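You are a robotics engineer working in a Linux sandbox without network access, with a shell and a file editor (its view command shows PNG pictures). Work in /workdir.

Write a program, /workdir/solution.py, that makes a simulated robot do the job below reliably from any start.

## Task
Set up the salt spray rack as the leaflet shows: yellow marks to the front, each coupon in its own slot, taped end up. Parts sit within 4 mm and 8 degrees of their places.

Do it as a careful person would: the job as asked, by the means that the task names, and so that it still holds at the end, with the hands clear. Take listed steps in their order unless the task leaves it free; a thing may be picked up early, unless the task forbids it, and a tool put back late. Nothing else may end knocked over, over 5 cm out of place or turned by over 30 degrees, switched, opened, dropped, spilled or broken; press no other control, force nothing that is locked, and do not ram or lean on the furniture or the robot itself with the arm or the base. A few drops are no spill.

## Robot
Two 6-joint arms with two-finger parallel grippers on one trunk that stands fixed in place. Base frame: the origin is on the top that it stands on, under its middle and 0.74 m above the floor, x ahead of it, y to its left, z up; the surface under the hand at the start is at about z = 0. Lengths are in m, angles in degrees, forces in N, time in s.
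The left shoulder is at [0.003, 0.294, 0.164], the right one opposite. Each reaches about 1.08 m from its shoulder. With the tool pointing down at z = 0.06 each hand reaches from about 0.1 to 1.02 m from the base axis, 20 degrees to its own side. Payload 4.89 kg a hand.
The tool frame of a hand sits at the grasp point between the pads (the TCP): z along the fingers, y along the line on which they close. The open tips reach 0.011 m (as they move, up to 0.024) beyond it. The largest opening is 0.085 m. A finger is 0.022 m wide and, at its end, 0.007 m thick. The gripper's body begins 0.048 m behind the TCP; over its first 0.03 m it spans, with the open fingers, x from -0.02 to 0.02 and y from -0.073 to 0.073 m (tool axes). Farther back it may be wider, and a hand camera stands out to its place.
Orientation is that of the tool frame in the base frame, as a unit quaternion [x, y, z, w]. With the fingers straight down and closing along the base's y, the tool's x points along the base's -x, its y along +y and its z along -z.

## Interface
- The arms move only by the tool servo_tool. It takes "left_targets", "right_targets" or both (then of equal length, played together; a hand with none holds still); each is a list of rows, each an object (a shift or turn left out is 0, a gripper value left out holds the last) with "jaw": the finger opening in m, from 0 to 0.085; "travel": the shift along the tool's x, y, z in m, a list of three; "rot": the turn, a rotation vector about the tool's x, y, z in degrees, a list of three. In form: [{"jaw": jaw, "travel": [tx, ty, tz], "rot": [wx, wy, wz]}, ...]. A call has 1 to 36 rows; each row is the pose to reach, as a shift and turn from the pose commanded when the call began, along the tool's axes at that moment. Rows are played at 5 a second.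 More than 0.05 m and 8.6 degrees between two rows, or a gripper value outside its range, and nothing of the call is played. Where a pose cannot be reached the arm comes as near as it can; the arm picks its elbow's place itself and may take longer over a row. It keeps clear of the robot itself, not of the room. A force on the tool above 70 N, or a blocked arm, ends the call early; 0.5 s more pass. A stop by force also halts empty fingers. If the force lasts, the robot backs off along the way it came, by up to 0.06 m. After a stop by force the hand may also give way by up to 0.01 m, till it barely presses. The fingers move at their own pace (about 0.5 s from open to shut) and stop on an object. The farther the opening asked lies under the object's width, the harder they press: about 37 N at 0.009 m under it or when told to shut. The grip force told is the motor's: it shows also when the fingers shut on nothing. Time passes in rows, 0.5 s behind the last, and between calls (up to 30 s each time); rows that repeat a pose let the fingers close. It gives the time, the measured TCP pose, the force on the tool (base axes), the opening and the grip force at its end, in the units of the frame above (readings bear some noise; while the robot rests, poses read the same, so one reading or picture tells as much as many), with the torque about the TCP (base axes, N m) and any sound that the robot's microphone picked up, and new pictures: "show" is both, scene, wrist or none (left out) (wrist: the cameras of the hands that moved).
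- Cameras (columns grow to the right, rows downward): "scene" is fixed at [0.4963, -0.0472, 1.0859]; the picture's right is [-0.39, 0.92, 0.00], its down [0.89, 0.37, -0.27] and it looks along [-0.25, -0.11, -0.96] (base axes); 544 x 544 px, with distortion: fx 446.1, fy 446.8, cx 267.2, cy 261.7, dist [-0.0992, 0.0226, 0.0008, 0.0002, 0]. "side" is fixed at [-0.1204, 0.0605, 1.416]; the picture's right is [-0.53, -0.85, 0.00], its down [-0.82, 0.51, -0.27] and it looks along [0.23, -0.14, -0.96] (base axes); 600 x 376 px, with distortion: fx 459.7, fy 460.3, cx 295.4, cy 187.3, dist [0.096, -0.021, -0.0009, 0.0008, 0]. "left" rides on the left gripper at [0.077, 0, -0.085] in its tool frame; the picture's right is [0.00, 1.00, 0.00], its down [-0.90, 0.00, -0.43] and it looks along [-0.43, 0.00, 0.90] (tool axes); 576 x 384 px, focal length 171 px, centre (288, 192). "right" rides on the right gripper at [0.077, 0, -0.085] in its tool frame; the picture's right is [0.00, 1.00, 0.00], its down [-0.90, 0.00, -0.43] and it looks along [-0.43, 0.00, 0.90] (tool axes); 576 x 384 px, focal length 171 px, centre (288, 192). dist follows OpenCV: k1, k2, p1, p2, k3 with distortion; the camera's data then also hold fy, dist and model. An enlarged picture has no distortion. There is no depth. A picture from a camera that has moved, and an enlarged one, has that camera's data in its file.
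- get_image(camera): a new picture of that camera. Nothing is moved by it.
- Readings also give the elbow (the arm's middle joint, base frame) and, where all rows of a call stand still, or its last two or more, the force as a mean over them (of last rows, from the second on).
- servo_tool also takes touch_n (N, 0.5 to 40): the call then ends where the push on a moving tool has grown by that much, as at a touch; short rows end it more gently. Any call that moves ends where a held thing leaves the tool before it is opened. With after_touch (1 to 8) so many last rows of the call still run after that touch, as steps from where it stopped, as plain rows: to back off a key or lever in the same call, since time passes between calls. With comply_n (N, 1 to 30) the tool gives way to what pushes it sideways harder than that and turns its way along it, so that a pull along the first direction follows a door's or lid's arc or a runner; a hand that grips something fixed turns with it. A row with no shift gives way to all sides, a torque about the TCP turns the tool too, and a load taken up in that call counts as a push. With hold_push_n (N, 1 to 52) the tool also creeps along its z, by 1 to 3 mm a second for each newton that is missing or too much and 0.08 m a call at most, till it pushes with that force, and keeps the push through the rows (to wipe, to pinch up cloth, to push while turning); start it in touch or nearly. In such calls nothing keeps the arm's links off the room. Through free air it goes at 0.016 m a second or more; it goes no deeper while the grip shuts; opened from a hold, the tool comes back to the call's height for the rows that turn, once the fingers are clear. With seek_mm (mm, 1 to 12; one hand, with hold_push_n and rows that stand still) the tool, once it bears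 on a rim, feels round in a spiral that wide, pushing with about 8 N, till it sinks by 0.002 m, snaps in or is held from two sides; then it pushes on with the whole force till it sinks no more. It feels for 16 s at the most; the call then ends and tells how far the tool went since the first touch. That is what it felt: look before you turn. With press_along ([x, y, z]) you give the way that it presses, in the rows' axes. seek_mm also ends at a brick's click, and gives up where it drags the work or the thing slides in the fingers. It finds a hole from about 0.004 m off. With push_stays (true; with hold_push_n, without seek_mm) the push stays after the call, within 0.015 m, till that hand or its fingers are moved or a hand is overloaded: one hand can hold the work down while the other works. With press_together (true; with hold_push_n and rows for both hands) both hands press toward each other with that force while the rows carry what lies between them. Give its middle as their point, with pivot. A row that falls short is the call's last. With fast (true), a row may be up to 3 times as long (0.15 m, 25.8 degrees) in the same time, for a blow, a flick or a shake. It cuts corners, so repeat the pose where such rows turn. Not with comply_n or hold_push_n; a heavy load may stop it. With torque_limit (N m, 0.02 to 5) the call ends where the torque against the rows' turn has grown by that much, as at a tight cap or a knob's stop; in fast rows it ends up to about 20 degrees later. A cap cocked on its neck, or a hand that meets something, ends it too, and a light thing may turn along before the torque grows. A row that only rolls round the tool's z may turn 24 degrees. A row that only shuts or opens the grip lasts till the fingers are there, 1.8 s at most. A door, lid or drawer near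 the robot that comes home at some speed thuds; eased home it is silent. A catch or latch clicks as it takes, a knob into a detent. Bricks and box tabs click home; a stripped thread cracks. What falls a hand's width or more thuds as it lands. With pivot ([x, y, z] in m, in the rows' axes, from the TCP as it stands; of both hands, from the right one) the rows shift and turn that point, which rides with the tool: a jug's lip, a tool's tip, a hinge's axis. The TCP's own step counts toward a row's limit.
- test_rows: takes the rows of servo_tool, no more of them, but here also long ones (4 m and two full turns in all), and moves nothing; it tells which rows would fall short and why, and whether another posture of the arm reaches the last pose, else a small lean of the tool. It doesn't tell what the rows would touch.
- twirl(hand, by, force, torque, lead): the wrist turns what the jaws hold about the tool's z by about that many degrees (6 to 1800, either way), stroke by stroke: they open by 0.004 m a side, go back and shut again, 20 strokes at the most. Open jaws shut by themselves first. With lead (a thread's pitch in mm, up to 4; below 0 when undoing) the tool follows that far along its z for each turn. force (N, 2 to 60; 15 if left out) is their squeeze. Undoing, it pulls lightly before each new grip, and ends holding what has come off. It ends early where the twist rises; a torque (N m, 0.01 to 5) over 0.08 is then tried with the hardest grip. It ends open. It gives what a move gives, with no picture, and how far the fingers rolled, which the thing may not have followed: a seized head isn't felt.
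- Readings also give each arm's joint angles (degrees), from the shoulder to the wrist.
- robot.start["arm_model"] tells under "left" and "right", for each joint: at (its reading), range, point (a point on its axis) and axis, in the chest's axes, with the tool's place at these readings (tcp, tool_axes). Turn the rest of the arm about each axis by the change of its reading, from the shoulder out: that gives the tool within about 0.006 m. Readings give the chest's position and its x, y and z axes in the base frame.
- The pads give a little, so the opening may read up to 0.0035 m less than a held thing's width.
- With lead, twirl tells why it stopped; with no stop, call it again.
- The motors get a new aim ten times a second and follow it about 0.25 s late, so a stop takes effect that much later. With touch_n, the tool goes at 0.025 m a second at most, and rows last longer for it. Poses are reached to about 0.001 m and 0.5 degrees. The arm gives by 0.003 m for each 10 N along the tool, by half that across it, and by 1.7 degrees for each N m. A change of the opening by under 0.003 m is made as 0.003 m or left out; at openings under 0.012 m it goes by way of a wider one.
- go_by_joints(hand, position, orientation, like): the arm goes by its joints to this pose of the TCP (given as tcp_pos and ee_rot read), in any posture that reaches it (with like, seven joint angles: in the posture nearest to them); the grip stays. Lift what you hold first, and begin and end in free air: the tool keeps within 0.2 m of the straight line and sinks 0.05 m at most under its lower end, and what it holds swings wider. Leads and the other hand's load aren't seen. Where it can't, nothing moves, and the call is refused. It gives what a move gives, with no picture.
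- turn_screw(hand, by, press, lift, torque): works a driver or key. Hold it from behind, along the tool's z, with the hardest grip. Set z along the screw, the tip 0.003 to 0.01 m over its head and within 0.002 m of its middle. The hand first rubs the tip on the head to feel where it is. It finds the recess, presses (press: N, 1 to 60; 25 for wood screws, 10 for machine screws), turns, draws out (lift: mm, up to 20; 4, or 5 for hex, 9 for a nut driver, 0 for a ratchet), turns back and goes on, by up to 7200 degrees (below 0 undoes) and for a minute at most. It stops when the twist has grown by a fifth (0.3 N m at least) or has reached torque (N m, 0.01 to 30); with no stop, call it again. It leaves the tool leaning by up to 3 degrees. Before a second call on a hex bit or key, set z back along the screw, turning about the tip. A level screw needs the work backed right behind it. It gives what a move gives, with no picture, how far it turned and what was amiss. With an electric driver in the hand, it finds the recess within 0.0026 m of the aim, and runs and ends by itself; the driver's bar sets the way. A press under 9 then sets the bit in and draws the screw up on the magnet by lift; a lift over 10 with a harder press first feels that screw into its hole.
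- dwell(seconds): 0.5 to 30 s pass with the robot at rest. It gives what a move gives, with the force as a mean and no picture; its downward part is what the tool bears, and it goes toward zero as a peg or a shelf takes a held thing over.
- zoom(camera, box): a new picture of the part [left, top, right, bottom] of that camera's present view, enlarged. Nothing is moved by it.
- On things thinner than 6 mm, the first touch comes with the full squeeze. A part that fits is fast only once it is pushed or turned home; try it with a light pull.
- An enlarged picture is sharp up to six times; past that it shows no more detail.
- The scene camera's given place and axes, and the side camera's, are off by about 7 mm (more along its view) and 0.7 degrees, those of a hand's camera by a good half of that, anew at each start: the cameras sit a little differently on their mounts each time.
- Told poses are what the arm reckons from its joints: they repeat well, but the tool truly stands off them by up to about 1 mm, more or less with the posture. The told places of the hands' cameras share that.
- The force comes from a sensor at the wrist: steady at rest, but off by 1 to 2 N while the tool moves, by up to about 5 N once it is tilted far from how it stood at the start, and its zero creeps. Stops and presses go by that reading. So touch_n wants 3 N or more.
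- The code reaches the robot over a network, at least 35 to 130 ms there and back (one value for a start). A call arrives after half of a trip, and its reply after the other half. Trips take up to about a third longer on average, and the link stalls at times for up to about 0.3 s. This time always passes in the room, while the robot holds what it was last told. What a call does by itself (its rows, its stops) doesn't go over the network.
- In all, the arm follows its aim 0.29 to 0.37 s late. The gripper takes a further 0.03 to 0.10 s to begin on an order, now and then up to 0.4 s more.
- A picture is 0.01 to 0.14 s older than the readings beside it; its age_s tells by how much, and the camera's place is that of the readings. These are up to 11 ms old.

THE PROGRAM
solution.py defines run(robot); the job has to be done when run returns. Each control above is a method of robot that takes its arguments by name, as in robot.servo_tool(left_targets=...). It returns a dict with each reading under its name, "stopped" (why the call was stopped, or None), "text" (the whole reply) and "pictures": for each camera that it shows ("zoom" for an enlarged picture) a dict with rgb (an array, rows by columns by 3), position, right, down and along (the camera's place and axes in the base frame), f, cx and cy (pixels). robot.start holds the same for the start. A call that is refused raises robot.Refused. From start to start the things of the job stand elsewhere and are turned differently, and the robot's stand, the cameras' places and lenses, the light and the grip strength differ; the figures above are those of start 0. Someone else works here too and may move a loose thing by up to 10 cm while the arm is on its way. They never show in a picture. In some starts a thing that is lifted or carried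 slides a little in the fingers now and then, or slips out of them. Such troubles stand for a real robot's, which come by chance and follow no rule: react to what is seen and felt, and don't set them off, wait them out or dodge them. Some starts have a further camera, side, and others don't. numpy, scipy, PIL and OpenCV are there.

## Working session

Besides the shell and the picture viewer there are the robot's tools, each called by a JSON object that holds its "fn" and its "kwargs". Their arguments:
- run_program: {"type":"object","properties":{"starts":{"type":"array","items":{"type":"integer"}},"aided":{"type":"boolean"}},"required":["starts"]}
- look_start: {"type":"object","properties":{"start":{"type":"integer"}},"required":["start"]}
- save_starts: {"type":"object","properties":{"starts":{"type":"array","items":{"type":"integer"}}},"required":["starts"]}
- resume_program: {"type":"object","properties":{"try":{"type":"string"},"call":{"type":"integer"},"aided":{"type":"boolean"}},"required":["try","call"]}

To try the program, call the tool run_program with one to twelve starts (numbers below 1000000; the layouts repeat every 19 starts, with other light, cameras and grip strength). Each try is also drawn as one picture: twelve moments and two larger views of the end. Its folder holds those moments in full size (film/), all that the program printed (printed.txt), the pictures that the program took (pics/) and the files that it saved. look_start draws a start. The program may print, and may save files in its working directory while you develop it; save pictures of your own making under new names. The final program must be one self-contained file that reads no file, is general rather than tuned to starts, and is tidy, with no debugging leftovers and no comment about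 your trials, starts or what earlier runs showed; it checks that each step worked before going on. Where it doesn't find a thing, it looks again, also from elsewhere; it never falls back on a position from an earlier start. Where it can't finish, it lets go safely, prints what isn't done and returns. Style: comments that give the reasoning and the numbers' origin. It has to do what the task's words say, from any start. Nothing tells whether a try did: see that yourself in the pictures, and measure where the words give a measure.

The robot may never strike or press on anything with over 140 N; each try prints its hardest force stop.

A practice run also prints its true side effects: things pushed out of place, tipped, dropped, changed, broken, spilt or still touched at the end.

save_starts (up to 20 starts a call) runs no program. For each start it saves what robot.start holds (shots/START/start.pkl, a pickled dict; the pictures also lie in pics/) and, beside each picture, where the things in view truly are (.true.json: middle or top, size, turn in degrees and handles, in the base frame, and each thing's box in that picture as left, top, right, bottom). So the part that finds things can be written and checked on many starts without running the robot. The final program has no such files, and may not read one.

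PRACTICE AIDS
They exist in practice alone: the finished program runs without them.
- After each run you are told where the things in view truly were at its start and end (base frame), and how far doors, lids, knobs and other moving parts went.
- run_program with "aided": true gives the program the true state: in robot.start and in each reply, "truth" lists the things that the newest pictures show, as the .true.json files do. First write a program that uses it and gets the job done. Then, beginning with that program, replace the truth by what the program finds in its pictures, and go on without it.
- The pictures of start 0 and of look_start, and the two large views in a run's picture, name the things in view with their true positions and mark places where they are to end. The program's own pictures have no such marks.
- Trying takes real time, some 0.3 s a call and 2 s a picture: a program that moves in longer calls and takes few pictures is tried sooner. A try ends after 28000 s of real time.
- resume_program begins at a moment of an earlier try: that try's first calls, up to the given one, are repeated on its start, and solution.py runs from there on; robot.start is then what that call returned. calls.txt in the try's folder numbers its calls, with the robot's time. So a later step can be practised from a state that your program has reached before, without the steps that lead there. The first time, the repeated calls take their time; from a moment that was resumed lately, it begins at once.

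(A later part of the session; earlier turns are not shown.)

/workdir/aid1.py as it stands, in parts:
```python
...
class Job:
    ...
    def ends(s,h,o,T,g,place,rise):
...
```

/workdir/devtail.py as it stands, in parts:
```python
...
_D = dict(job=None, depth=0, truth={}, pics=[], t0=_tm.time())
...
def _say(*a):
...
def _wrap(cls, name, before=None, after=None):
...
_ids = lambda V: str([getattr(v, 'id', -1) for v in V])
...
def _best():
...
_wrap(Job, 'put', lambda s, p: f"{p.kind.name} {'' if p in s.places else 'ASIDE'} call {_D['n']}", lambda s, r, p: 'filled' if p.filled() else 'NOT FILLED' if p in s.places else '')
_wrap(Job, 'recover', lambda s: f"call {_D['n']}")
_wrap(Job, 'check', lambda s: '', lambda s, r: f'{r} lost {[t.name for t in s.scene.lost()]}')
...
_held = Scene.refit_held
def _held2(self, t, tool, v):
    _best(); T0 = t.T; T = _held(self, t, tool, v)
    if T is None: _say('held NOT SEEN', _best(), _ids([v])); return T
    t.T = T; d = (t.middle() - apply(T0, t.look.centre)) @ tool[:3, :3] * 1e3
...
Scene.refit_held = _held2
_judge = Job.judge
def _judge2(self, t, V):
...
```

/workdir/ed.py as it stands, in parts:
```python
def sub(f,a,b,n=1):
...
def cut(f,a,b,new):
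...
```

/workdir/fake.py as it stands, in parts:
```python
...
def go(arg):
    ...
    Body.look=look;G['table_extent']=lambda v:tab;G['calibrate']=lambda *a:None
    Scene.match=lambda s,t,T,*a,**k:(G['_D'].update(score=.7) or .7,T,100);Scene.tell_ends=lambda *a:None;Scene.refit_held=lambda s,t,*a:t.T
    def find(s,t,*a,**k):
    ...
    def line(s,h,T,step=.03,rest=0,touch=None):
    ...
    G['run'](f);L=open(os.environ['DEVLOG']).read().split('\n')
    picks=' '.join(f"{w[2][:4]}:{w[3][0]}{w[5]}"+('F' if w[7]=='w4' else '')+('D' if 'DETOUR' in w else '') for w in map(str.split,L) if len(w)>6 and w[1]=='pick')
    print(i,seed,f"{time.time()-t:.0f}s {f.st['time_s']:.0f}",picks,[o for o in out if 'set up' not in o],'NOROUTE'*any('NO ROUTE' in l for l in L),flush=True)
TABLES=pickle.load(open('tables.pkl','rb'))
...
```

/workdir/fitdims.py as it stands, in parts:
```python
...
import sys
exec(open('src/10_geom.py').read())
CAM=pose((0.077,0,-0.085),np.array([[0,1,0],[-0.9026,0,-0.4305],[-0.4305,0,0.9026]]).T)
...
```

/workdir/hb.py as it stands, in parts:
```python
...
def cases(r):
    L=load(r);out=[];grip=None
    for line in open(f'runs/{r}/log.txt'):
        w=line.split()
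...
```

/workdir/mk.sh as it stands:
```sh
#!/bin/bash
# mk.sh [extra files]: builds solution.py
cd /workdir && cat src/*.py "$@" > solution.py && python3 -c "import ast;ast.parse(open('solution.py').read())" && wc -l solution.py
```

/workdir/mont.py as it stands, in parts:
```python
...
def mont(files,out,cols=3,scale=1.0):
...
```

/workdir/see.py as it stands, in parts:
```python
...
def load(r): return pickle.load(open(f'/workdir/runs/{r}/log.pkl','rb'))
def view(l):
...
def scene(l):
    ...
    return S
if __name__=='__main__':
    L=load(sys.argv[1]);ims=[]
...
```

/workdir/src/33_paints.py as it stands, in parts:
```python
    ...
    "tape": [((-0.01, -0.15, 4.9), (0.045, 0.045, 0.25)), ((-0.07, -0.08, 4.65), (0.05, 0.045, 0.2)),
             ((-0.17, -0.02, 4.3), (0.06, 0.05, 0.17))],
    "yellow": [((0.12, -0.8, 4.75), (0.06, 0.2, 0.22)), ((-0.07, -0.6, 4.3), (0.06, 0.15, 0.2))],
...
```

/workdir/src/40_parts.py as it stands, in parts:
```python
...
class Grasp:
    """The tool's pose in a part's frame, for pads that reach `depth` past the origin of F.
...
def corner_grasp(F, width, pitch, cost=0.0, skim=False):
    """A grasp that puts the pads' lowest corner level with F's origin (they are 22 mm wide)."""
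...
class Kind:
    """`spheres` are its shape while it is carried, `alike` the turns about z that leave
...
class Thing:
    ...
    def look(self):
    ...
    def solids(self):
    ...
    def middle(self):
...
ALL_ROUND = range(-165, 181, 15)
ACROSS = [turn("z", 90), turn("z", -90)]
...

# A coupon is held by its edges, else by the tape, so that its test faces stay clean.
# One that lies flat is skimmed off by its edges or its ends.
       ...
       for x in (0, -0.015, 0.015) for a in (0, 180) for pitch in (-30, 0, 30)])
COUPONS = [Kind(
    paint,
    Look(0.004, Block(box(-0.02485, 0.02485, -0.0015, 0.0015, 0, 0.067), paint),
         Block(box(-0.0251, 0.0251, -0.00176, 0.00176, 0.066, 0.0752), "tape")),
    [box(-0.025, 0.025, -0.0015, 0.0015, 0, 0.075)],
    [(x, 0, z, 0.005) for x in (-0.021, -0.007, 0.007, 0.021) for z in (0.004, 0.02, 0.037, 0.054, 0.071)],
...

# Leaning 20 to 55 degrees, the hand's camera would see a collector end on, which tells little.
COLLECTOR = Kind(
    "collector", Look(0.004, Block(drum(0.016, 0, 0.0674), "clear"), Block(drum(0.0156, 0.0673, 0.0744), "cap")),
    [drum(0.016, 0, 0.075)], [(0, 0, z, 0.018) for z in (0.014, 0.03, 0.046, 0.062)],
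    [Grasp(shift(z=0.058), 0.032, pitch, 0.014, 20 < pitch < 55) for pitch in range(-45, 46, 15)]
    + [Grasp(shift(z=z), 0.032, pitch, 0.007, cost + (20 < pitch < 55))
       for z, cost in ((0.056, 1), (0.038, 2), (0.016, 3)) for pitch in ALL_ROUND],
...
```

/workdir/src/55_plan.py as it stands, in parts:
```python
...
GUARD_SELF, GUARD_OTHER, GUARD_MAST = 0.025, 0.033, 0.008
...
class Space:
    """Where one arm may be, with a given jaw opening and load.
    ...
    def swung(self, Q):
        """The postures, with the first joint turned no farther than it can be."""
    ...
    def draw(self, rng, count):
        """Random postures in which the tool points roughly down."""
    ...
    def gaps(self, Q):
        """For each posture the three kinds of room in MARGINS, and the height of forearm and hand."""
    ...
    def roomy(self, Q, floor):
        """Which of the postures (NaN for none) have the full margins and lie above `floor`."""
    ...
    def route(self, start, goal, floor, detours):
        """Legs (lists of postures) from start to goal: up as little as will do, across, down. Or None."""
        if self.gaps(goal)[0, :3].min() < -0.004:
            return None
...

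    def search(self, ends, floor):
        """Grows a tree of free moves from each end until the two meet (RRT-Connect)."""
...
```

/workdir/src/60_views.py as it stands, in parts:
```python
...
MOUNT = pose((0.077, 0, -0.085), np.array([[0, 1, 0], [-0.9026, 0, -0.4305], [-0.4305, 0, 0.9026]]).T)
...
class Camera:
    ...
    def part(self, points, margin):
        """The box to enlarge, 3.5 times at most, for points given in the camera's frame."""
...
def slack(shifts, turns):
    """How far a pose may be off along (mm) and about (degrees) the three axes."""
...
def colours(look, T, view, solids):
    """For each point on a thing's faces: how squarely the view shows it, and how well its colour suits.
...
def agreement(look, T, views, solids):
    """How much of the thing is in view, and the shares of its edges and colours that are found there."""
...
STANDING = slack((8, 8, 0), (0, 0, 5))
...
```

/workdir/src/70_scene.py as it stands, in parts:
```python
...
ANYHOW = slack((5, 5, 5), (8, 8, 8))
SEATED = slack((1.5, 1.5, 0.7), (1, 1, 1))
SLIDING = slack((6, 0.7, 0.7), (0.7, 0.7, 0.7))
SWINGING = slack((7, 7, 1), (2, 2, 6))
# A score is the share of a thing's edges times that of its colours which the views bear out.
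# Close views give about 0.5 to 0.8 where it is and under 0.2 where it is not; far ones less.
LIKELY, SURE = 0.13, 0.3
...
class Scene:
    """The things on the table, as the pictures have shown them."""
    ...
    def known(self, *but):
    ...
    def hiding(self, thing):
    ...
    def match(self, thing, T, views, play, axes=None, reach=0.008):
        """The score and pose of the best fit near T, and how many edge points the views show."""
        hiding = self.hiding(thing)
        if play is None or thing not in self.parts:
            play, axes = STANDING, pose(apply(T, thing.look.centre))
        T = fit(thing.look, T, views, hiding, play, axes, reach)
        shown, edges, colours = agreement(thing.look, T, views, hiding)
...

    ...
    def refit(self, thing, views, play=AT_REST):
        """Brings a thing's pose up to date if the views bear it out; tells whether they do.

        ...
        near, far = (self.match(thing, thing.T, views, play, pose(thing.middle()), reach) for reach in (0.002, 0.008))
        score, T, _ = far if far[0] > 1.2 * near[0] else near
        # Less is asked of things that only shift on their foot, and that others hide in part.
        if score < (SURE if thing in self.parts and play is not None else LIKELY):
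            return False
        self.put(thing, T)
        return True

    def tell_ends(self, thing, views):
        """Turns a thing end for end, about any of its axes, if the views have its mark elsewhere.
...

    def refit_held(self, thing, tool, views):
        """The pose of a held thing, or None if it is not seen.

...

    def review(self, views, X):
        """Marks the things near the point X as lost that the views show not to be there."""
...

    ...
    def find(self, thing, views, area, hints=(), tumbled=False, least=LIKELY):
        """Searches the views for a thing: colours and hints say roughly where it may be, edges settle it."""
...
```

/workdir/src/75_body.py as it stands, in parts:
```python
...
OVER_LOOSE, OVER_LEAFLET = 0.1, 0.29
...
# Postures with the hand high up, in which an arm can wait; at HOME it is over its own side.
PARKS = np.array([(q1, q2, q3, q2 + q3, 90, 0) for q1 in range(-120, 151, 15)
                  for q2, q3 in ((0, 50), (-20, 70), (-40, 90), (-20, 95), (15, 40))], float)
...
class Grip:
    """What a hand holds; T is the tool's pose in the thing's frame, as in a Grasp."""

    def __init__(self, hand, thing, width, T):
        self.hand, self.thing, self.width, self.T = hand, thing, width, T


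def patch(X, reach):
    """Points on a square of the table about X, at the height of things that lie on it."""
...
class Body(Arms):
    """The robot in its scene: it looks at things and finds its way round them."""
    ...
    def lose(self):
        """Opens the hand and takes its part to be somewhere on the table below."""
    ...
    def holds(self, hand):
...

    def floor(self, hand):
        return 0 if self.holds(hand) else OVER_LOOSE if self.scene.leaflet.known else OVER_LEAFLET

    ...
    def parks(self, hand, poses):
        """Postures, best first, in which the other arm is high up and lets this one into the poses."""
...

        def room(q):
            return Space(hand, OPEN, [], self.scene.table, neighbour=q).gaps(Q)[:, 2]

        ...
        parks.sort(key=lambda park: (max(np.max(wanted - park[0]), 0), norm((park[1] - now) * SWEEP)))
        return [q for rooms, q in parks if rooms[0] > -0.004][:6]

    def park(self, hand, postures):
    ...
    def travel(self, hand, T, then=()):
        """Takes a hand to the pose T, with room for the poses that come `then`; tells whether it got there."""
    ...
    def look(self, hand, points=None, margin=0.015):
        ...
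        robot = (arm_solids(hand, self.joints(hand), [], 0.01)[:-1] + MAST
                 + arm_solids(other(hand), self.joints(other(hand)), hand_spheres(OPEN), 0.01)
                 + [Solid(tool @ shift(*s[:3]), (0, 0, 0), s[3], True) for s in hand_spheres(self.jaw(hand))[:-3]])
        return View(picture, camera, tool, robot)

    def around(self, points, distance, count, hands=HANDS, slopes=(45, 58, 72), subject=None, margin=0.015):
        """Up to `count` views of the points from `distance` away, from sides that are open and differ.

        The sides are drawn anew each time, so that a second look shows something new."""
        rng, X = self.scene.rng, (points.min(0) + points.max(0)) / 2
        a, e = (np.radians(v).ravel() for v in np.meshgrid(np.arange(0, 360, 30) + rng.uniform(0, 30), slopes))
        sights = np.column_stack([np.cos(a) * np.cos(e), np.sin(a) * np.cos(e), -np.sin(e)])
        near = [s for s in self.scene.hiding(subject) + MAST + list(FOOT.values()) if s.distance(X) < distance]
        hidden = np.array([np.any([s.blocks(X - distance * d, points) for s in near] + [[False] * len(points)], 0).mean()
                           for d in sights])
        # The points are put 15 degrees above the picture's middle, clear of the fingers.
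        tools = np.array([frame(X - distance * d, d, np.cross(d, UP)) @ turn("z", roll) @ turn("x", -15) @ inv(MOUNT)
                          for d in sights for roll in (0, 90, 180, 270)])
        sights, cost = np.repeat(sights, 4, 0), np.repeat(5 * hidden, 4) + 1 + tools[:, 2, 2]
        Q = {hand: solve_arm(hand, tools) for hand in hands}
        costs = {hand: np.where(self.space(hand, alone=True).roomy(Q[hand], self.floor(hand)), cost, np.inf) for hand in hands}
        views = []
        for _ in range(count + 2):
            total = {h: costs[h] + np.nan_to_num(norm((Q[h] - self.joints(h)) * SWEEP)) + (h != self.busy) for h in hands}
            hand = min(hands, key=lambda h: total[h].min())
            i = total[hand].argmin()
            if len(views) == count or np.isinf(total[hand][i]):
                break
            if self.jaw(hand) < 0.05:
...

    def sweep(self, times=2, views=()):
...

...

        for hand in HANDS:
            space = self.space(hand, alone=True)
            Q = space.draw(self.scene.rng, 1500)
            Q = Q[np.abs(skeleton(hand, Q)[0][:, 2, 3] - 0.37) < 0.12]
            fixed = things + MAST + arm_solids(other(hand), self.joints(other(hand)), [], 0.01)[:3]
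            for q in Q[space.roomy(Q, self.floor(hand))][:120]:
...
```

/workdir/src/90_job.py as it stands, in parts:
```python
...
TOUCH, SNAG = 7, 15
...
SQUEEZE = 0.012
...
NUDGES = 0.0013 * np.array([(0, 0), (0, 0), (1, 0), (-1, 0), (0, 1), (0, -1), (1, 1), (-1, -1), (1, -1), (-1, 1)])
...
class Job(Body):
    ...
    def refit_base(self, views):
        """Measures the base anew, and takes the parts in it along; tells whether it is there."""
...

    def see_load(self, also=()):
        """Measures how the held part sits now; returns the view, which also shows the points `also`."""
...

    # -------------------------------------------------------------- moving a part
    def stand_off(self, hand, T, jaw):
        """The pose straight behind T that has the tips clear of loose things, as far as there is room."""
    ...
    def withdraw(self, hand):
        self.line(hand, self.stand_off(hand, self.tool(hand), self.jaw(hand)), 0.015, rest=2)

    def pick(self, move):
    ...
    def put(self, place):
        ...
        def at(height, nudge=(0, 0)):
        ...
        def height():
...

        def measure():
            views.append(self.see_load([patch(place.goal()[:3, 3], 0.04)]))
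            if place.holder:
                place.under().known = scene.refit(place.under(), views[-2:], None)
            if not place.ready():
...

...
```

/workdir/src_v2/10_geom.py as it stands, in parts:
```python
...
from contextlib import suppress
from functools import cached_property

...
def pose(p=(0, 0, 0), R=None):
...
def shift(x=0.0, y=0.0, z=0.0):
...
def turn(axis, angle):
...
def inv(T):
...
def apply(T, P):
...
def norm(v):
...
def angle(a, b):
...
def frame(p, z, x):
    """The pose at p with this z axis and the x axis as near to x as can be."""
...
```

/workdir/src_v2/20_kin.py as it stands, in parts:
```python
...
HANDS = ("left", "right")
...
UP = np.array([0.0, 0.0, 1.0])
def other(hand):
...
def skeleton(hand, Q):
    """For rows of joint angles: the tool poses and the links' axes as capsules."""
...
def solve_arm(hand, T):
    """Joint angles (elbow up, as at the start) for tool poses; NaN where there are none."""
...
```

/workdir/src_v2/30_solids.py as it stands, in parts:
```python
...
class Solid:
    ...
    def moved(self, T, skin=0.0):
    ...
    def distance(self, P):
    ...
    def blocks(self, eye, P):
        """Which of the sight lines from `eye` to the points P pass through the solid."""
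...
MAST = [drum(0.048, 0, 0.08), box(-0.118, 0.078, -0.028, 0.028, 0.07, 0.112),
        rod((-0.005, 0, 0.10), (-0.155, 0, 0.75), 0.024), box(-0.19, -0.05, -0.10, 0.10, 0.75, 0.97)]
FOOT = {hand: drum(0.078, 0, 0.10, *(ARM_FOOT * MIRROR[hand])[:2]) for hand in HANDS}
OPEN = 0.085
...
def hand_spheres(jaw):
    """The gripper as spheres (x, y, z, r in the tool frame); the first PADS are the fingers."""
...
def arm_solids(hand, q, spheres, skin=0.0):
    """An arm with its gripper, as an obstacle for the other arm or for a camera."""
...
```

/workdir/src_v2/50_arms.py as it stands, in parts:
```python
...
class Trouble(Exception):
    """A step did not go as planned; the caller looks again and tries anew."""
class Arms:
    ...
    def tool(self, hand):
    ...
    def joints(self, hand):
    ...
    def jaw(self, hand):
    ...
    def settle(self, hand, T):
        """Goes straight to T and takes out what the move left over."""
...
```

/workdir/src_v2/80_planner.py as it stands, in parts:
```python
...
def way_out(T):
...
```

```bash
cd /workdir; python3 - <<'EOF'
from ed import *
sub('33_paints.py','''             ((-0.17, -0.02, 4.3), (0.06, 0.05, 0.17))],''','''             ((-0.17, -0.02, 4.3), (0.06, 0.05, 0.17)), ((-0.06, -0.14, 3.9), (0.045, 0.03, 0.2))],''')
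cut('70_scene.py','    def refit_held(','    def review(','''    def exposed(self, thing, T, views):
        """Whether the views show the thing's faces; a coupon seen along its plane has under 12 points in view."""
        return sum(colours(thing.look, T, view, self.hiding(thing))[0].sum() for view in views) > 18

    def refit_held(self, thing, tool, views):
        """The pose of a held thing, or None if it is not seen.

        Most likely it sits as it did; it may have slid down between the pads, and least
        likely it has swung about them. Each score is weighed by that."""
        axes = frame(tool[:3, 3], tool[:3, 1], -UP)
        slid = [pose(far * axes[:3, 0]) @ thing.T for far in (0, 0.008, 0.016, 0.024, -0.008)]
        tries = [(1, slid[:1], 0 * SEATED), (0.92, slid[:1], SEATED), (0.85, slid, SLIDING)]
        tries += [(0.72 - abs(swing) / 200, [axes @ turn("z", swing) @ inv(axes) @ T for T in slid], SWINGING)
                  for swing in (0, -15, 15, -30, 30, -45, 45)]
        most, best = LIKELY, None
        for weight, starts, play in tries:
            if most < 0.75 * weight:
                score, T = self.best(thing, starts, views, play, axes, 0.003 if len(starts) == 1 else 0.008)
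                if score * weight > most and (play is not SWINGING or score > SURE and self.exposed(thing, T, views)):
                    most, best = score * weight, T
        return best

    def anchor(self, view, thing):
        """Shifts a view so that it shows a thing just where that is held to be."""
        score, T = self.best(thing, [thing.T], [view], slack((3, 3, 3), (0, 0, 0)), pose(thing.middle()))
        if score >= LIKELY:
            view.told = thing.T @ inv(T) @ view.told

''')
sub('70_scene.py','''        if play is None or thing not in self.parts:
            play, axes = STANDING, pose(apply(T, thing.look.centre))
''','''        if play is None or (thing not in self.parts and play is not ADRIFT):
            play, axes = STANDING, pose(apply(T, thing.look.centre))
''')
sub('70_scene.py','slack((3, 3, 3), (0, 0, 0)), pose(thing.middle()))','ADRIFT, pose(thing.middle()))')
sub('70_scene.py','''SWINGING = slack((7, 7, 1), (2, 2, 6))
''','''SWINGING = slack((7, 7, 1), (2, 2, 6))
ADRIFT = slack((3, 3, 3), (0, 0, 0))  # what the two hands' cameras may differ by
''')
sub('70_scene.py','''        score, T, _ = far if far[0] > 1.2 * near[0] else near
        # Less is asked of things that only shift on their foot, and that others hide in part.
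        if score < (SURE if thing in self.parts and play is not None else LIKELY):
''','''        score, T, _ = far if far[0] > 1.2 * near[0] else near
        # Less is asked of things that only shift on their foot, and that others hide in part or wholly.
        if play is None and near[2] < 20:
            return True
        if score < (SURE if thing in self.parts and play is not None else LIKELY):
''')
# grasps
cut('40_parts.py','# A coupon is held by its edges','COUPONS = [Kind(','''# Leaning by about 40 degrees, the hand's camera sees a long part end on, which tells little.
END_ON = range(25, 55)
# A coupon is held by its edges, else by the tape, so that its test faces stay clean.
# One that lies flat is skimmed off by its edges or its ends.
_COUPON_GRASPS = (
    [Grasp(shift(z=z) @ ACROSS[0], 0.05, pitch, depth, cost + 2 * (pitch in END_ON))
     for z, depth, cost in ((0.059, 0.014, 0), (0.067, 0.008, 1)) for pitch in range(-80, 81, 10)]
    + [Grasp(shift(z=z) @ ACROSS[0], 0.05, pitch, 0.005, cost + 2 * (pitch in END_ON))
       for z, cost in ((0.058, 3), (0.038, 4), (0.016, 5)) for pitch in ALL_ROUND if abs(pitch) >= 45]
    + [Grasp(shift(x, 0, 0.067), 0.0035, pitch, 0.008, 4 + abs(x) / 0.012)
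       for x in (0, -0.014, 0.014) for pitch in range(-60, 61, 15)]
    + [corner_grasp(shift(0, -0.002, z) @ turn("x", 90) @ F, 0.05, pitch, cost, True)
       for z, cost in ((0.056, 4), (0.038, 5), (0.018, 7)) for F in ACROSS for pitch in range(-45, 46, 15)]
    + [corner_grasp(shift(x, -0.002, 0.0375) @ turn("x", 90) @ turn("z", a), 0.075, pitch, 8, True)
       for x in (0, -0.015, 0.015) for a in (0, 180) for pitch in (-30, 0, 30)])
''')
sub('40_parts.py','''# Leaning 20 to 55 degrees, the hand's camera would see a collector end on, which tells little.
''','')
sub('40_parts.py','0.014, 20 < pitch < 55)','0.014, pitch in END_ON)')
sub('40_parts.py','cost + (20 < pitch < 55))','cost + (pitch in END_ON))')
sub('80_planner.py','''                break
            for hand in HANDS:
                picks,''','''                break
            # Only what lies within 14 degrees of flat can be skimmed.
            for hand in () if grasp.skim and abs(T[2, 1]) < 0.97 else HANDS:
                picks,''')
# body
sub('75_body.py','''arm_solids(other(hand), self.joints(other(hand)), hand_spheres(OPEN), 0.01)
''','''self.arm(other(hand), 0.008)
''')
sub('75_body.py','''    def floor(self, hand):''','''    def arm(self, hand, skin=0.0):
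        return arm_solids(hand, self.joints(hand), hand_spheres(self.jaw(hand)), skin)

    def floor(self, hand):''')
cut('75_body.py','    def around(','        views = []\n        for _ in range(count + 2)','''    def around(self, points, distance, count, hands=HANDS, slopes=(45, 58, 72), subject=None, margin=0.015):
        """Up to `count` views of the points from `distance` away, from sides that are open and differ.

        The sides are drawn anew each time, so that a second look shows something new."""
        rng, X = self.scene.rng, (points.min(0) + points.max(0)) / 2
        a, e = (np.radians(v).ravel() for v in np.meshgrid(np.arange(0, 360, 30) + rng.uniform(0, 30), slopes))
        sights = np.column_stack([np.cos(a) * np.cos(e), np.sin(a) * np.cos(e), -np.sin(e)])
        laden = self.arm(self.grip.hand) if self.grip else []
        near = [s for s in self.scene.hiding(subject) + MAST + list(FOOT.values()) + laden if s.distance(X) < distance]
        hidden = np.array([np.any([s.blocks(X - distance * d, points) for s in near] + [[False] * len(points)], 0).mean()
                           for d in sights])
        if subject and subject.kind in COUPONS:
            hidden += 0.6 * (1 - np.abs(sights @ subject.T[:3, 1])) ** 2
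        # The points are put 15 degrees above the picture's middle, clear of the fingers.
        tools = np.array([frame(X - distance * d, d, np.cross(d, UP)) @ turn("z", roll) @ turn("x", -15) @ inv(MOUNT)
                          for d in sights for roll in (0, 90, 180, 270)])
        sights, cost = np.repeat(sights, 4, 0), np.repeat(5 * hidden, 4) + 1 + tools[:, 2, 2]
        Q, costs = {hand: solve_arm(hand, tools) for hand in hands}, {}
        for hand in hands:
            space = self.space(hand, alone=True)
            space.solids += [s.moved(np.eye(4), GUARD_OTHER + 0.025) for s in laden]  # that arm has still to move a little
            costs[hand] = np.where(space.roomy(Q[hand], self.floor(hand)), cost, np.inf)
''')
# job
cut('90_job.py','    def see_load(','    # -------------------------------------------------------------- moving a part','''    def see_load(self, place=None, witnessed=False):
        """Measures how the held part sits now; returns its hand's view, which also shows the place.

        If `witnessed`, the other hand looks on. Its view is laid on the holder, so that it tells how the two stand to each other."""
        grip = self.grip
        hand, thing = grip.hand, grip.thing
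        if self.jaw(hand) < grip.width - SQUEEZE / 2:
            self.lose()
            raise Trouble(f"the {thing.name} has slipped out")
        points = np.vstack([thing.points(), patch(place.goal()[:3, 3], 0.04)]) if place else thing.points()
        views = [self.look(hand, points, 0.02)]
        if witnessed:
            views.append(self.look(other(hand), points, 0.04))
            masked = copy(views[1])
            masked.robot = masked.robot + thing.solids()
            self.scene.anchor(masked, place.under())
            views[1].told = masked.told
        T = self.scene.refit_held(thing, self.tool(hand), views)
        if T is None:
            raise Trouble(f"the {thing.name} is not seen between the fingers")
        thing.T, grip.T = T, inv(T) @ self.tool(hand)
        grip.plain = self.scene.exposed(thing, T, views)
        views[0].robot += thing.solids()
        return views[0]

    def post_witness(self):
        """Brings the free hand to where it sees the held part from the side; tells whether there is such a place."""
        thing, hands = self.grip.thing, [other(self.grip.hand)]
        return any(self.around(thing.points(), distance, 1, hands, (25, 38, 52), thing) for distance in (0.3, 0.42, 0.55))

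''')
sub('75_body.py','''    """What a hand holds; T is the tool's pose in the thing's frame, as in a Grasp."""
''','''    """What a hand holds. T is the tool's pose in the thing's frame, as in a Grasp; `plain` is whether it was well seen."""
''')
sub('75_body.py','self.hand, self.thing, self.width, self.T = hand, thing, width, T','self.hand, self.thing, self.width, self.T, self.plain = hand, thing, width, T, True')
sub('10_geom.py','from functools','from copy import copy\nfrom functools')
sub('90_job.py','''        self.line(hand, self.stand_off(hand, self.tool(hand), self.jaw(hand)), 0.015, rest=2)
''','''        T = self.stand_off(hand, self.tool(hand), self.jaw(hand))
        self.park(other(hand), self.parks(hand, [T]))
        self.line(hand, T, 0.015, rest=2)
''')
cut('90_job.py','        def measure():','        else:\n            if place.holder:','''        def check_holder():
            if place.holder:
                place.under().known = scene.refit(place.under(), views[-2:], None)
            if not place.ready():
                raise Trouble(f"the {place.under().name} is not where it was")

        if not self.travel(hand, at(LIFT), [chosen]):
            raise Trouble(f"there is no way to carry the {thing.name}")
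        views = [self.see_load(place), self.look(hand)]
        views[1].robot += thing.solids()
        scene.review(views[1:], place.goal()[:3, 3])
        if place in self.places and not self.refit_base(views) or not place.ready():
            raise Trouble("the rack is not as it was")
        check_holder()
        witnessed = False
        for i, nudge in enumerate(NUDGES):
            if place.holder and not witnessed and (i == 1 or i == 0 and not grip.plain):
                witnessed = self.post_witness()
                self.see_load(place, witnessed)
            self.settle(hand, at(place.depth + 0.008))
            views.append(self.see_load(place, witnessed))
            check_holder()
            self.settle(hand, at(place.depth + 0.004, nudge))
            # The arm gives by 2 mm before the touch is felt, and the part may have slid up a little.
            touched = self.line(hand, at(-0.007, nudge), 0.002, touch=TOUCH)
            if not touched or height() > 0.0025:
                self.see_load(place, witnessed)
            if touched and height() < 0.0025:
                break
            self.line(hand, pose((place.depth + 0.008 - height()) * way_out(place.goal())) @ self.tool(hand), 0.008)
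''')
s=open('devtail.py').read()
s=s.replace("def _held2(self, t, tool, v):\n    _best(); T0 = t.T; T = _held(self, t, tool, v)","def _held2(self, t, tool, V):\n    _best(); T0 = t.T; T = _held(self, t, tool, V)").replace("_ids([v])","_ids(V)")
s=s.replace("_wrap(Job, 'recover'","_wrap(Job, 'post_witness', None, lambda s, r: f'{r} {s.tool(other(s.grip.hand))[:3, 3].round(2).tolist()}')\n_wrap(Job, 'recover'")
s=s.replace("_judge = Job.judge","""_anchor = Scene.anchor
def _anchor2(self, v, t):
    T = v.told; _anchor(self, v, t); _say('anchor', t.name, f"{_D['score']:.2f}", (v.told[:3, 3] - T[:3, 3]) * 1e3)
Scene.anchor = _anchor2
_judge = Job.judge""")
open('devtail.py','w').write(s)
s=open('fake.py').read()
s=s.replace("Scene.refit_held=lambda s,t,*a:t.T","Scene.refit_held=lambda s,t,*a:t.T;Scene.anchor=lambda *a:None")
s=s.replace("+('D' if 'DETOUR' in w else '')","+('D' if 'DETOUR' in w else '')").replace("'NOROUTE'*any(","[l.split()[3] for l in L if 'post_witness' in l],'NOROUTE'*any(")
open('fake.py','w').write(s)
EOF
./mk.sh devtail.py; export OMP_NUM_THREADS=1; time python3 fake.py 2 14 16 17 9 0
```

```text
2181 solution.py
2 0 45s 503 comb:r2.0 comb:l3.4 red:r0.5 purp:r0.6 nick:r0.7 blac:r5.8F bras:r0.4 gree:r0.5 coll:r0.3 coll:r1.0 funn:l0.4 funn:r0.8 [] ['True'] NOROUTE
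14 0 56s 514 comb:r1.9 comb:l2.0 purp:r1.0 red:r1.3 nick:r6.5F blac:r8.0F blac:r8.6F blac:r10.0F blac:r10.5F blac:r12.0F blac:r12.5F blac:r14.0F blac:r14.5F blac:r16.0F blac:r16.5F blac:r18.0F blac:r18.5F blac:r20.0F blac:r20.5F ['Trouble: there is no way to the black.', 'Trouble: there is no way to the black.', 'Trouble: there is no way to the black.', 'Trouble: there is no way to the black.', 'Trouble: there is no way to the black.', 'Trouble: there is no way to the black.', 'Trouble: there is no way to the black.', 'Trouble: there is no way to the black.', 'Trouble: there is no way to the black.', 'Trouble: there is no way to the black.', 'Trouble: there is no way to the black.', 'Trouble: there is no way to the black.', 'Trouble: there is no way to the black.', 'Trouble: there is no way to the black.', 'Not in place: black, brass, green, collector, collector, funnel, funnel.'] ['True'] NOROUTE
16 0 32s 505 comb:l1.6 comb:l1.8 red:r0.5 purp:r0.6 nick:r1.7 blac:r5.4F bras:r0.5 gree:r0.5 coll:r0.3 coll:r2.9 funn:r0.4 funn:r0.9 [] ['True'] NOROUTE
17 0 42s 571 comb:r2.1 comb:l6.0 purp:l2.0 blac:l8.5D red:l3.7 blac:r6.7F nick:r8.8F gree:r0.5 bras:r6.5F coll:r0.5 coll:r1.1 funn:r0.3 funn:r0.3 [] ['False', 'True', 'True'] NOROUTE
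9 0 35s 509 comb:l1.5 comb:l2.0 red:r1.0 purp:r1.9 nick:r0.9 blac:l9.2 gree:r0.6 bras:r0.8 coll:r0.3 coll:r2.7 funn:r0.4 funn:r0.5 [] [] NOROUTE
0 0 34s 495 comb:r1.6 comb:r2.2 red:r0.5 purp:r0.7 blac:r0.7 nick:r0.8 gree:r0.6 bras:r0.6 coll:l0.4 coll:r0.9 funn:l0.3 funn:l2.0 [] [] NOROUTE
real	2m16.276s
user	4m6.773s
sys	0m1.022s
```

```bash
cd /workdir; grep -v "refit -> \|held\|judge" v/fake14_0.txt | awk '$1+0>300' | cut -c1-170 | head -40; grep -h "NO ROUTE" v/fake0_0.txt v/fake9_0.txt | cut -c1-170
```

```text
 342.9   drive -> NO ROUTE right [ 53.4  32.8  40.5  99.7  68.6 101.9] [132.2  38.8  32.7  34.1  88.2 147.4] [4s]
 356.3   drive -> NO ROUTE right [ -0.  -20.   70.   50.   90.  101.9] [132.2  38.8  32.7  34.1  88.2 147.4] [4s]
 358.4  search -> False none [13s]
 358.4  pick comb left cost 2.0 g1 w58 lean 0/0  call 140
 374.8  put comb  call 146
 386.6  put -> filled 
 386.6  pick purple right cost 1.0 g1 w50 lean 10/10  call 152
 404.3  put purple  call 159
 421.0  put -> filled 
 421.0  pick red right cost 1.3 g3 w50 lean 20/0  call 168
 434.7  put red  call 175
 448.1  put -> filled 
 448.1  pick nickel right cost 6.5 g46 w4 lean 30/36  call 183
 460.9  put nickel  call 191
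 475.1   post_witness -> True [0.13, 0.17, 0.29] 
 482.5  put -> filled 
 482.5  pick black right cost 8.0 g37 w4 lean 15/25  call 201
 483.4   TROUBLE there is no way to the black
 483.4  recover call 202
 484.9  pick black right cost 8.6 g38 w4 lean 15/25  call 204
 485.8   TROUBLE there is no way to the black
 485.8  recover call 205
 487.3  pick black right cost 10.0 g37 w4 lean 15/25  call 207
 488.2   TROUBLE there is no way to the black
 488.2  recover call 208
 489.7  pick black right cost 10.5 g38 w4 lean 15/25  call 210
 490.6   TROUBLE there is no way to the black
 490.6  recover call 211
 491.7  pick black right cost 12.0 g37 w4 lean 15/25  call 213
 492.6   TROUBLE there is no way to the black
 492.6  recover call 214
 493.7  pick black right cost 12.5 g38 w4 lean 15/25  call 216
 494.6   TROUBLE there is no way to the black
 494.6  recover call 217
 495.7  pick black right cost 14.0 g37 w4 lean 15/25  call 219
 496.6   TROUBLE there is no way to the black
 496.6  recover call 220
 497.7  pick black right cost 14.5 g38 w4 lean 15/25  call 222
 498.6   TROUBLE there is no way to the black
 498.6  recover call 223
  54.2   drive -> NO ROUTE left [  95.1   37.7   31.    92.7  116.5 -114. ] [127.7  42.8  38.8  79.6 123.4 -40.5] [4s]
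  69.3   drive -> NO ROUTE left [  -0.  -20.   70.   50.   90. -114.] [127.7  42.8  38.8  79.6 123.4 -40.5] [2s]
  79.1   drive -> NO ROUTE right [ -10.   -26.7  112.   110.5   58.5 -140.7] [137.5  30.5  42.5  36.8 118.8 145.6] [4s]
  84.0   drive -> NO ROUTE right [   0.   -20.    70.    50.    90.  -140.7] [137.5  30.5  42.5  36.8 118.8 145.6] [4s]
  95.8   drive -> NO ROUTE right [ 94.2  36.4  58.  108.3 120.   98. ] [129.4  -3.5  86.3  64.1 107.3  12.2] [3s]
 112.6   drive -> NO ROUTE right [ -0. -20.  70.  50.  90.  98.] [129.4  -3.5  86.3  64.1 107.3  12.2] 
```

```bash
cd /workdir; cat > dbg1.py <<'EOF'
_tr=Body.travel
def _tr2(s,h,T,then=()):
    r=_tr(s,h,T,then)
    if not r and len(then)>1 and not _D.get('said'):
        _D['said']=1;idle=other(h);now=s.joints(idle);sp=s.space(idle,alone=True)
        _say('DBG',h,s.joints(h),now,sp.swing,'goals',solve_arm(h,[T,*then]))
        parks=np.unique(sp.swung(PARKS+[0,0,0,0,0,now[5]]),axis=0);ok=sp.roomy(parks,OVER_LEAFLET);_say('DBG',len(parks),ok.sum())
        Q=solve_arm(h,[T,*then])
        _say('DBG',Space(h,OPEN,[],s.scene.table).gaps(Q)[:,2]*1e3, [(Space(h,OPEN,[],s.scene.table,neighbour=q).gaps(Q)[:,2]*1e3).round() for q in parks[ok][::12]])
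    return r
Body.travel=_tr2
EOF
./mk.sh devtail.py dbg1.py; export OMP_NUM_THREADS=1; python3 fake.py 14 | cut -c1-100; grep -A4 DBG v/fake14_0.txt | cut -c1-400 | head
```

```text
2192 solution.py
14 0 62s 514 comb:r1.9 comb:l2.0 purp:r1.0 red:r1.3 nick:r6.5F blac:r8.0F blac:r8.6F blac:r10.0F bla
 483.4   DBG right [  59.2   44.7   57.3   69.    76.  -123.5] [ 60.  -40.   90.   50.   90.  103.7] (np.float64(2.0000000000000213), np.float64(341.0)) goals [[  71.3   64.4   27.3  105.4   83.8  -24. ]
 [  71.6   68.    25.8  107.5   83.9  -23.7]
 [  70.7   36.3   75.3   87.5   83.9 -112. ]
 [  70.3   36.7   68.9   81.5   84.  -112.3]]
 483.4   DBG 55 40
 483.4   DBG [-10.2  -4.7  23.3  16.3] [array([-10.,  -5., -64., -42.]), array([-18.,  -5., -53., -84.]), array([-10.,  -5., -17., -23.]), array([-10.,  -5.,  23.,  16.])]
 483.4   TROUBLE there is no way to the black
 483.4  recover call 202
 484.9  pick black right cost 8.6 g38 w4 lean 15/25  call 204
 485.8   TROUBLE there is no way to the black
```

```bash
cd /workdir; python3 - <<'EOF'
from ed import *
sub('75_body.py','Space(hand, OPEN, [], self.scene.table, neighbour=q)','Space(hand, self.jaw(hand), [], self.scene.table, neighbour=q)')
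sub('75_body.py','if rooms[0] > -0.004][:6]','if rooms[0] > min(wanted[0], -0.004)][:6]')
sub('55_plan.py','.min() < -0.004:','.min() < -0.005:')
sub('75_body.py','''            Q = Q[np.abs(skeleton(hand, Q)[0][:, 2, 3] - 0.37) < 0.12]
''','''            Q = Q[(np.abs(skeleton(hand, Q)[0][:, 2, 3] - 0.37) < 0.12) & (Q[:, 0] < 100)]  # not behind the mast
''')
EOF
./mk.sh devtail.py; export OMP_NUM_THREADS=1; python3 fake.py 14 0 | cut -c1-300; grep -h "NO ROUTE" v/fake0_0.txt v/fake14_0.txt | cut -c1-170;  ./lg.sh 016_start14 1330 2300 | grep -i "funnel" | head -24
```

```text
2181 solution.py
0 0 29s 499 comb:r1.7 comb:r2.2 red:r0.5 purp:r0.7 blac:r0.7 nick:r0.8 gree:r0.6 bras:r0.6 coll:l0.4 coll:r0.9 funn:l0.3 funn:l2.0 [] [] NOROUTE
14 0 51s 699 comb:r1.9 comb:r2.1 purp:r0.9 red:r1.3 nick:r6.5F blac:r8.0F gree:r0.4 bras:r1.1 coll:r0.4 coll:l0.9 funn:r0.7 funn:l1.1 [] ['True', 'True'] NOROUTE
  54.2   drive -> NO ROUTE right [-30.   15.   40.   55.   90.  -90.6] [150.  -20.   70.   50.   90.  -90.6] 
  54.2   drive -> NO ROUTE right [-30.   15.   40.   55.   90.  -90.6] [135.  -20.   70.   50.   90.  -90.6] 
  48.6   drive -> NO ROUTE left [-30.   15.   40.   55.   90.  -95.3] [150.  -20.   70.   50.   90.  -95.3] [3s]
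  48.6   drive -> NO ROUTE left [-30.   15.   40.   55.   90.  -95.3] [150.    0.   50.   50.   90.  -95.3] [4s]
1338.0   GONE ['funnel'] [248]
1338.0   refit -> funnel FAILED 0.00 [249] [307, -402, 36] tilt 0 yaw 0 ERR [ 99.9 -48.2  19. ] true tilt 68 yaw 95 
1338.0  search funnel call 767
1357.2   find -> funnel True 0.20 [250, 251, 252] [227, -364, 56] tilt 167 yaw 24 ERR [ 21.  -10.1  38.5] true tilt 68 yaw 99 
1357.2   inspect funnel
1368.1    find -> funnel True 0.16 [253, 254, 255] [217, -369, 36] tilt 171 yaw -0 ERR [ 11.4 -14.8  19.4] true tilt 68 yaw 99 
1368.1    refit -> funnel FAILED 0.15 [253, 254, 255] [217, -369, 36] tilt 171 yaw -0 ERR [ 11.4 -14.8  19.4] true tilt 68 yaw 99 
1409.2   find -> funnel True 0.20 [..] [226, -361, 57] tilt 159 yaw 26 ERR [20.2 -7.  39.8] true tilt 68 yaw 99 [4s]
1409.2   inspect funnel
1424.5    find -> funnel True 0.16 [268, 269, 270] [230, -369, 48] tilt 161 yaw -94 ERR [ 23.8 -15.2  31.2] true tilt 68 yaw 99 
1424.5    refit -> funnel FAILED 0.15 [268, 269, 270] [230, -369, 48] tilt 161 yaw -94 ERR [ 23.8 -15.2  31.2] true tilt 68 yaw 99 
1424.5  TROUBLE there is no funnel that can be taken
1430.3  search funnel call 816
1440.2   find -> funnel True 0.24 [271, 272, 273] [233, -370, 49] tilt 163 yaw -104 ERR [ 27.5 -16.   31.9] true tilt 68 yaw 99 
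1440.2   inspect funnel
1452.1    find -> funnel True 0.14 [274, 275, 276] [221, -364, 38] tilt 176 yaw -0 ERR [ 14.9 -10.   21.4] true tilt 68 yaw 99 
1452.1    refit -> funnel FAILED 0.14 [274, 275, 276] [221, -364, 38] tilt 176 yaw -0 ERR [ 14.9 -10.   21.4] true tilt 68 yaw 99 
1492.7   find -> funnel True 0.17 [..] [225, -365, 56] tilt 164 yaw 47 ERR [ 18.8 -10.9  39.4] true tilt 68 yaw 99 [4s]
1492.7   inspect funnel
1510.8    find -> funnel True 0.18 [289, 290, 291] [221, -362, 45] tilt 165 yaw 30 ERR [15.1 -7.8 28.4] true tilt 68 yaw 99 
1510.8    refit -> funnel FAILED 0.17 [289, 290, 291] [221, -362, 45] tilt 165 yaw 30 ERR [15.1 -7.8 28.4] true tilt 68 yaw 99 
1510.8  TROUBLE there is no funnel that can be taken
1516.3  search funnel call 862
1536.0   find -> funnel True 0.18 [292, 293, 294] [228, -360, 47] tilt 157 yaw -28 ERR [22.  -6.2 30.1] true tilt 68 yaw 99 
```

```bash
cd /workdir; sed -i 's/for q1 in range(-120, 151, 15)/for q1 in range(-120, 106, 15)/' src/75_body.py; cat > tb.py <<'EOF'
# replays the searches for tumbled parts
from see import *
import re
def cases(r):
    out=[];on=False
    for line in open(f'runs/{r}/log.txt'):
        w=line.split()
        if len(w)>1 and w[1]=='pick': on=True
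        if on and len(w)>4 and w[1]=='find':
            ids=eval(re.search(r'\[[0-9, ]*\]',line).group(0))
            if 0<len(ids)<=3: out.append((r,w[3],ids))
    return out
def go(c):
    r,name,ids=c;L=load(r);l=L[ids[-1]];S=scene(l);V=[view(L[i]) for i in ids]
    ts=[t for t in S.things if t.name==name and t.T is not None]
    if not ts or S.things.index(ts[0])<4: return None
    X=V[0].T[:3,3]+V[0].T[:3,2]*(V[0].T[2,3]/-V[0].T[2,2]);t=min(ts,key=lambda t:norm(t.middle()-X))
    tr=[x for i in ids for x in L[i]['truth'].get(name,[])]
    if not tr: return None
    x=min(tr,key=lambda x:norm(x['centre']-t.middle()));t.known=False;t0=time.time()
    near=norm(x['centre']-t.middle())<.04
    ok=S.find(t,V,(t.middle()[0]-.22,t.middle()[0]+.22,t.middle()[1]-.22,t.middle()[1]+.22),[t.T],True)
    if not ok: return f"{r[4:]} {name} {ids} NONE true tilt {x['tilt']} {np.round(x['centre'],2)}"
    S.tell_ends(t,V)
    return f"{r[4:]} {name} {ids} {S.match(t,t.T,V,0*ANYHOW,reach=.001)[0]:.2f} err {norm(t.middle()-x['centre'])*1e3:.0f} tilt {angle(t.T[:3,2],UP):.0f}/{x['tilt']} {time.time()-t0:.0f}s"
if __name__=='__main__':
    C=[c for r in sys.argv[1:] for c in cases(r)[:8]]
    from multiprocessing import Pool
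    with Pool(2) as p: print('\n'.join(filter(None,p.map(go,C,1))))
EOF
export OMP_NUM_THREADS=1; time python3 tb.py 016_start14 016_start16 016_start17 016_start2 016_start6 016_start9 008_start0 008_start12 008_start17 008_start8
```

```text
start14 funnel [250, 251, 252] 0.52 err 1 tilt 68/68 4s
start14 funnel [253, 254, 255] 0.53 err 1 tilt 68/68 4s
start14 funnel [268, 269, 270] 0.49 err 1 tilt 68/68 5s
start14 funnel [271, 272, 273] 0.54 err 0 tilt 69/68 5s
start14 funnel [274, 275, 276] 0.53 err 1 tilt 68/68 4s
start14 funnel [289, 290, 291] 0.46 err 1 tilt 68/68 3s
start16 red [127, 128, 129] 0.68 err 1 tilt 0/0 2s
start17 comb [33, 34, 35] 0.59 err 2 tilt 1/0 4s
start17 comb [36, 37, 38] 0.65 err 1 tilt 0/0 4s
start17 purple [68, 69, 70] 0.61 err 1 tilt 1/1 2s
start17 black [87, 88, 89] 0.54 err 0 tilt 0/0 1s
start17 red [99, 100, 101] 0.63 err 1 tilt 90/90 1s
start17 comb [173, 174, 175] 0.54 err 1 tilt 1/0 1s
start2 comb [50, 51, 52] 0.32 err 544 tilt 180/0 5s
start2 comb [53, 54, 55] 0.43 err 382 tilt 180/0 2s
start2 comb [56, 57, 58] 0.25 err 384 tilt 180/0 3s
start2 comb [65, 66, 67] 0.43 err 625 tilt 71/0 1s
start2 comb [68, 69, 70] NONE true tilt 0 [ 0.11 -0.09  0.01]
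start2 comb [83, 84, 85] 0.72 err 1 tilt 0/0 2s
start6 comb [32, 33, 34] 0.24 err 386 tilt 180/0 4s
start6 comb [35, 36, 37] NONE true tilt 0 [ 0.08 -0.21  0.01]
start6 comb [50, 51, 52] 0.68 err 1 tilt 0/0 2s
start6 green [119, 120, 121] 0.66 err 1 tilt 23/23 1s
start6 brass [130, 131, 132] 0.55 err 1 tilt 23/23 0s
start6 collector [155, 156, 157] 0.62 err 2 tilt 0/0 1s
start9 collector [72, 73, 74] NONE true tilt 0 [ 0.34 -0.14  0.04]
start9 collector [75, 76, 77] 0.27 err 765 tilt 90/0 1s
start9 collector [90, 91, 92] 0.62 err 0 tilt 0/0 1s
start9 black [128, 129, 130] 0.54 err 5 tilt 1/0 1s
start9 black [131, 132, 133] 0.71 err 1 tilt 0/0 1s
start0 collector [91, 92, 93] 0.51 err 1 tilt 0/0 1s
start0 collector [94, 95, 96] 0.51 err 1 tilt 0/0 1s
start17 nickel [103, 104, 105] 0.34 err 1 tilt 90/90 1s
start17 nickel [106, 107, 108] 0.34 err 1 tilt 90/90 1s
start17 comb [126, 127, 128] 0.36 err 1 tilt 6/7 2s
start17 comb [129, 130, 131] 0.18 err 141 tilt 65/7 3s
start17 red [132, 133, 134] 0.44 err 1 tilt 23/23 1s
start17 red [135, 136, 137] 0.40 err 1 tilt 24/23 1s
start8 black [88, 89, 90] 0.63 err 1 tilt 23/23 1s
real	0m43.430s
user	1m17.653s
sys	0m0.835s
```

```bash
cd /workdir; export OMP_NUM_THREADS=1; python3 see.py 016_start2 54 016_start2 2>/dev/null; python3 - <<'EOF'
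from see import *
ims=[]
for r,i in (('016_start2',54),('016_start2',66),('016_start9',76)):
    L=load(r);v=view(L[i]);S=scene(L[i]);ims.append(draw(v,[(t.look,t.T) for t in S.things if t.T is not None],S.hiding(None)))
mont(ims,'v/a.png',3)
EOF
```

```text
(no output)
```

View /workdir/v/a.png

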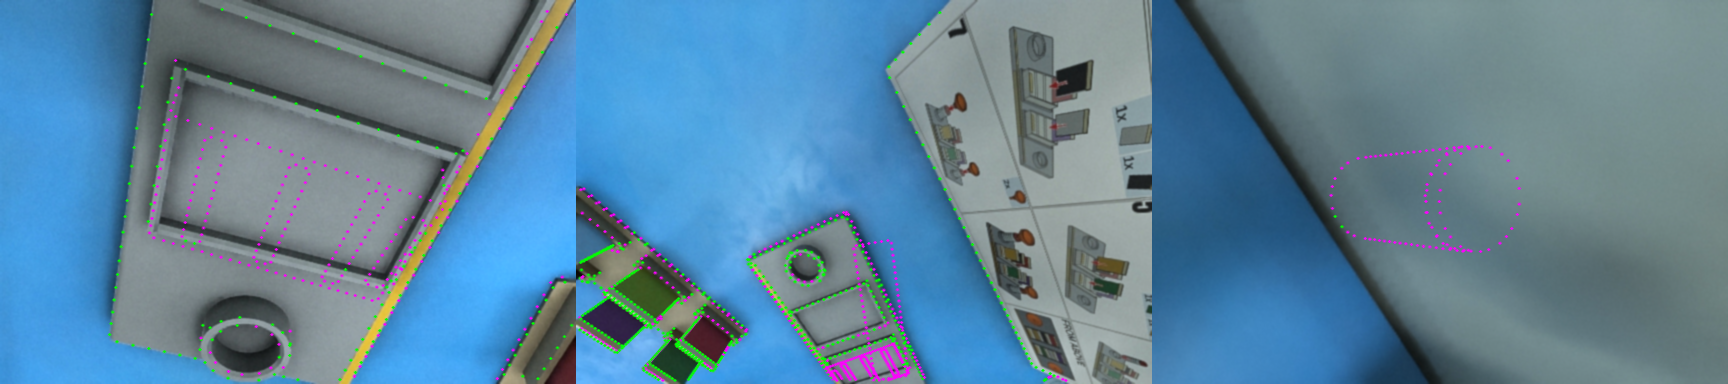

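```bash
cd /workdir; export OMP_NUM_THREADS=1; python3 - <<'EOF'
from see import *
ims=[]
for r,name,ids in (('016_start2','comb',[53,54,55]),('016_start2','comb',[65,66,67]),('016_start9','collector',[75,76,77])):
    L=load(r);S=scene(L[ids[-1]]);V=[view(L[i]) for i in ids]
    X=V[0].T[:3,3]+V[0].T[:3,2]*(V[0].T[2,3]/-V[0].T[2,2]);t=min([t for t in S.things if t.name==name and t.T is not None],key=lambda t:norm(t.middle()-X));t.known=False
    m=t.middle();ok=S.find(t,V,(m[0]-.22,m[0]+.22,m[1]-.22,m[1]+.22),[t.T],True)
    print(ok,t.middle().round(3),angle(t.T[:3,2],UP),np.round(agreement(t.look,t.T,V,S.hiding(t)),2),S.table,[(o.name,o.middle().round(2)) for o in S.known(t) if norm(o.middle()-t.middle())<.2])
    ims+=[draw(v,[(t.look,t.T)],S.hiding(t)) for v in V]
mont(ims,'v/a.png',3)
EOF
```

```text
True [ 0.489 -0.075  0.013] 180.0 [71.    0.53  0.82] [-0.13   0.695 -0.68   0.66 ] [('base', array([0.32, 0.  , 0.02])), ('collector', array([ 0.53, -0.26,  0.04]))]
True [0.62  0.252 0.117] 71.0896202481318 [30.6   0.48  0.9 ] [-0.13   0.695 -0.68   0.66 ] []
True [0.761 0.499 0.016] 89.99999999999999 [133.     0.28   0.95] [-0.085  0.75  -0.635  0.71 ] []
```

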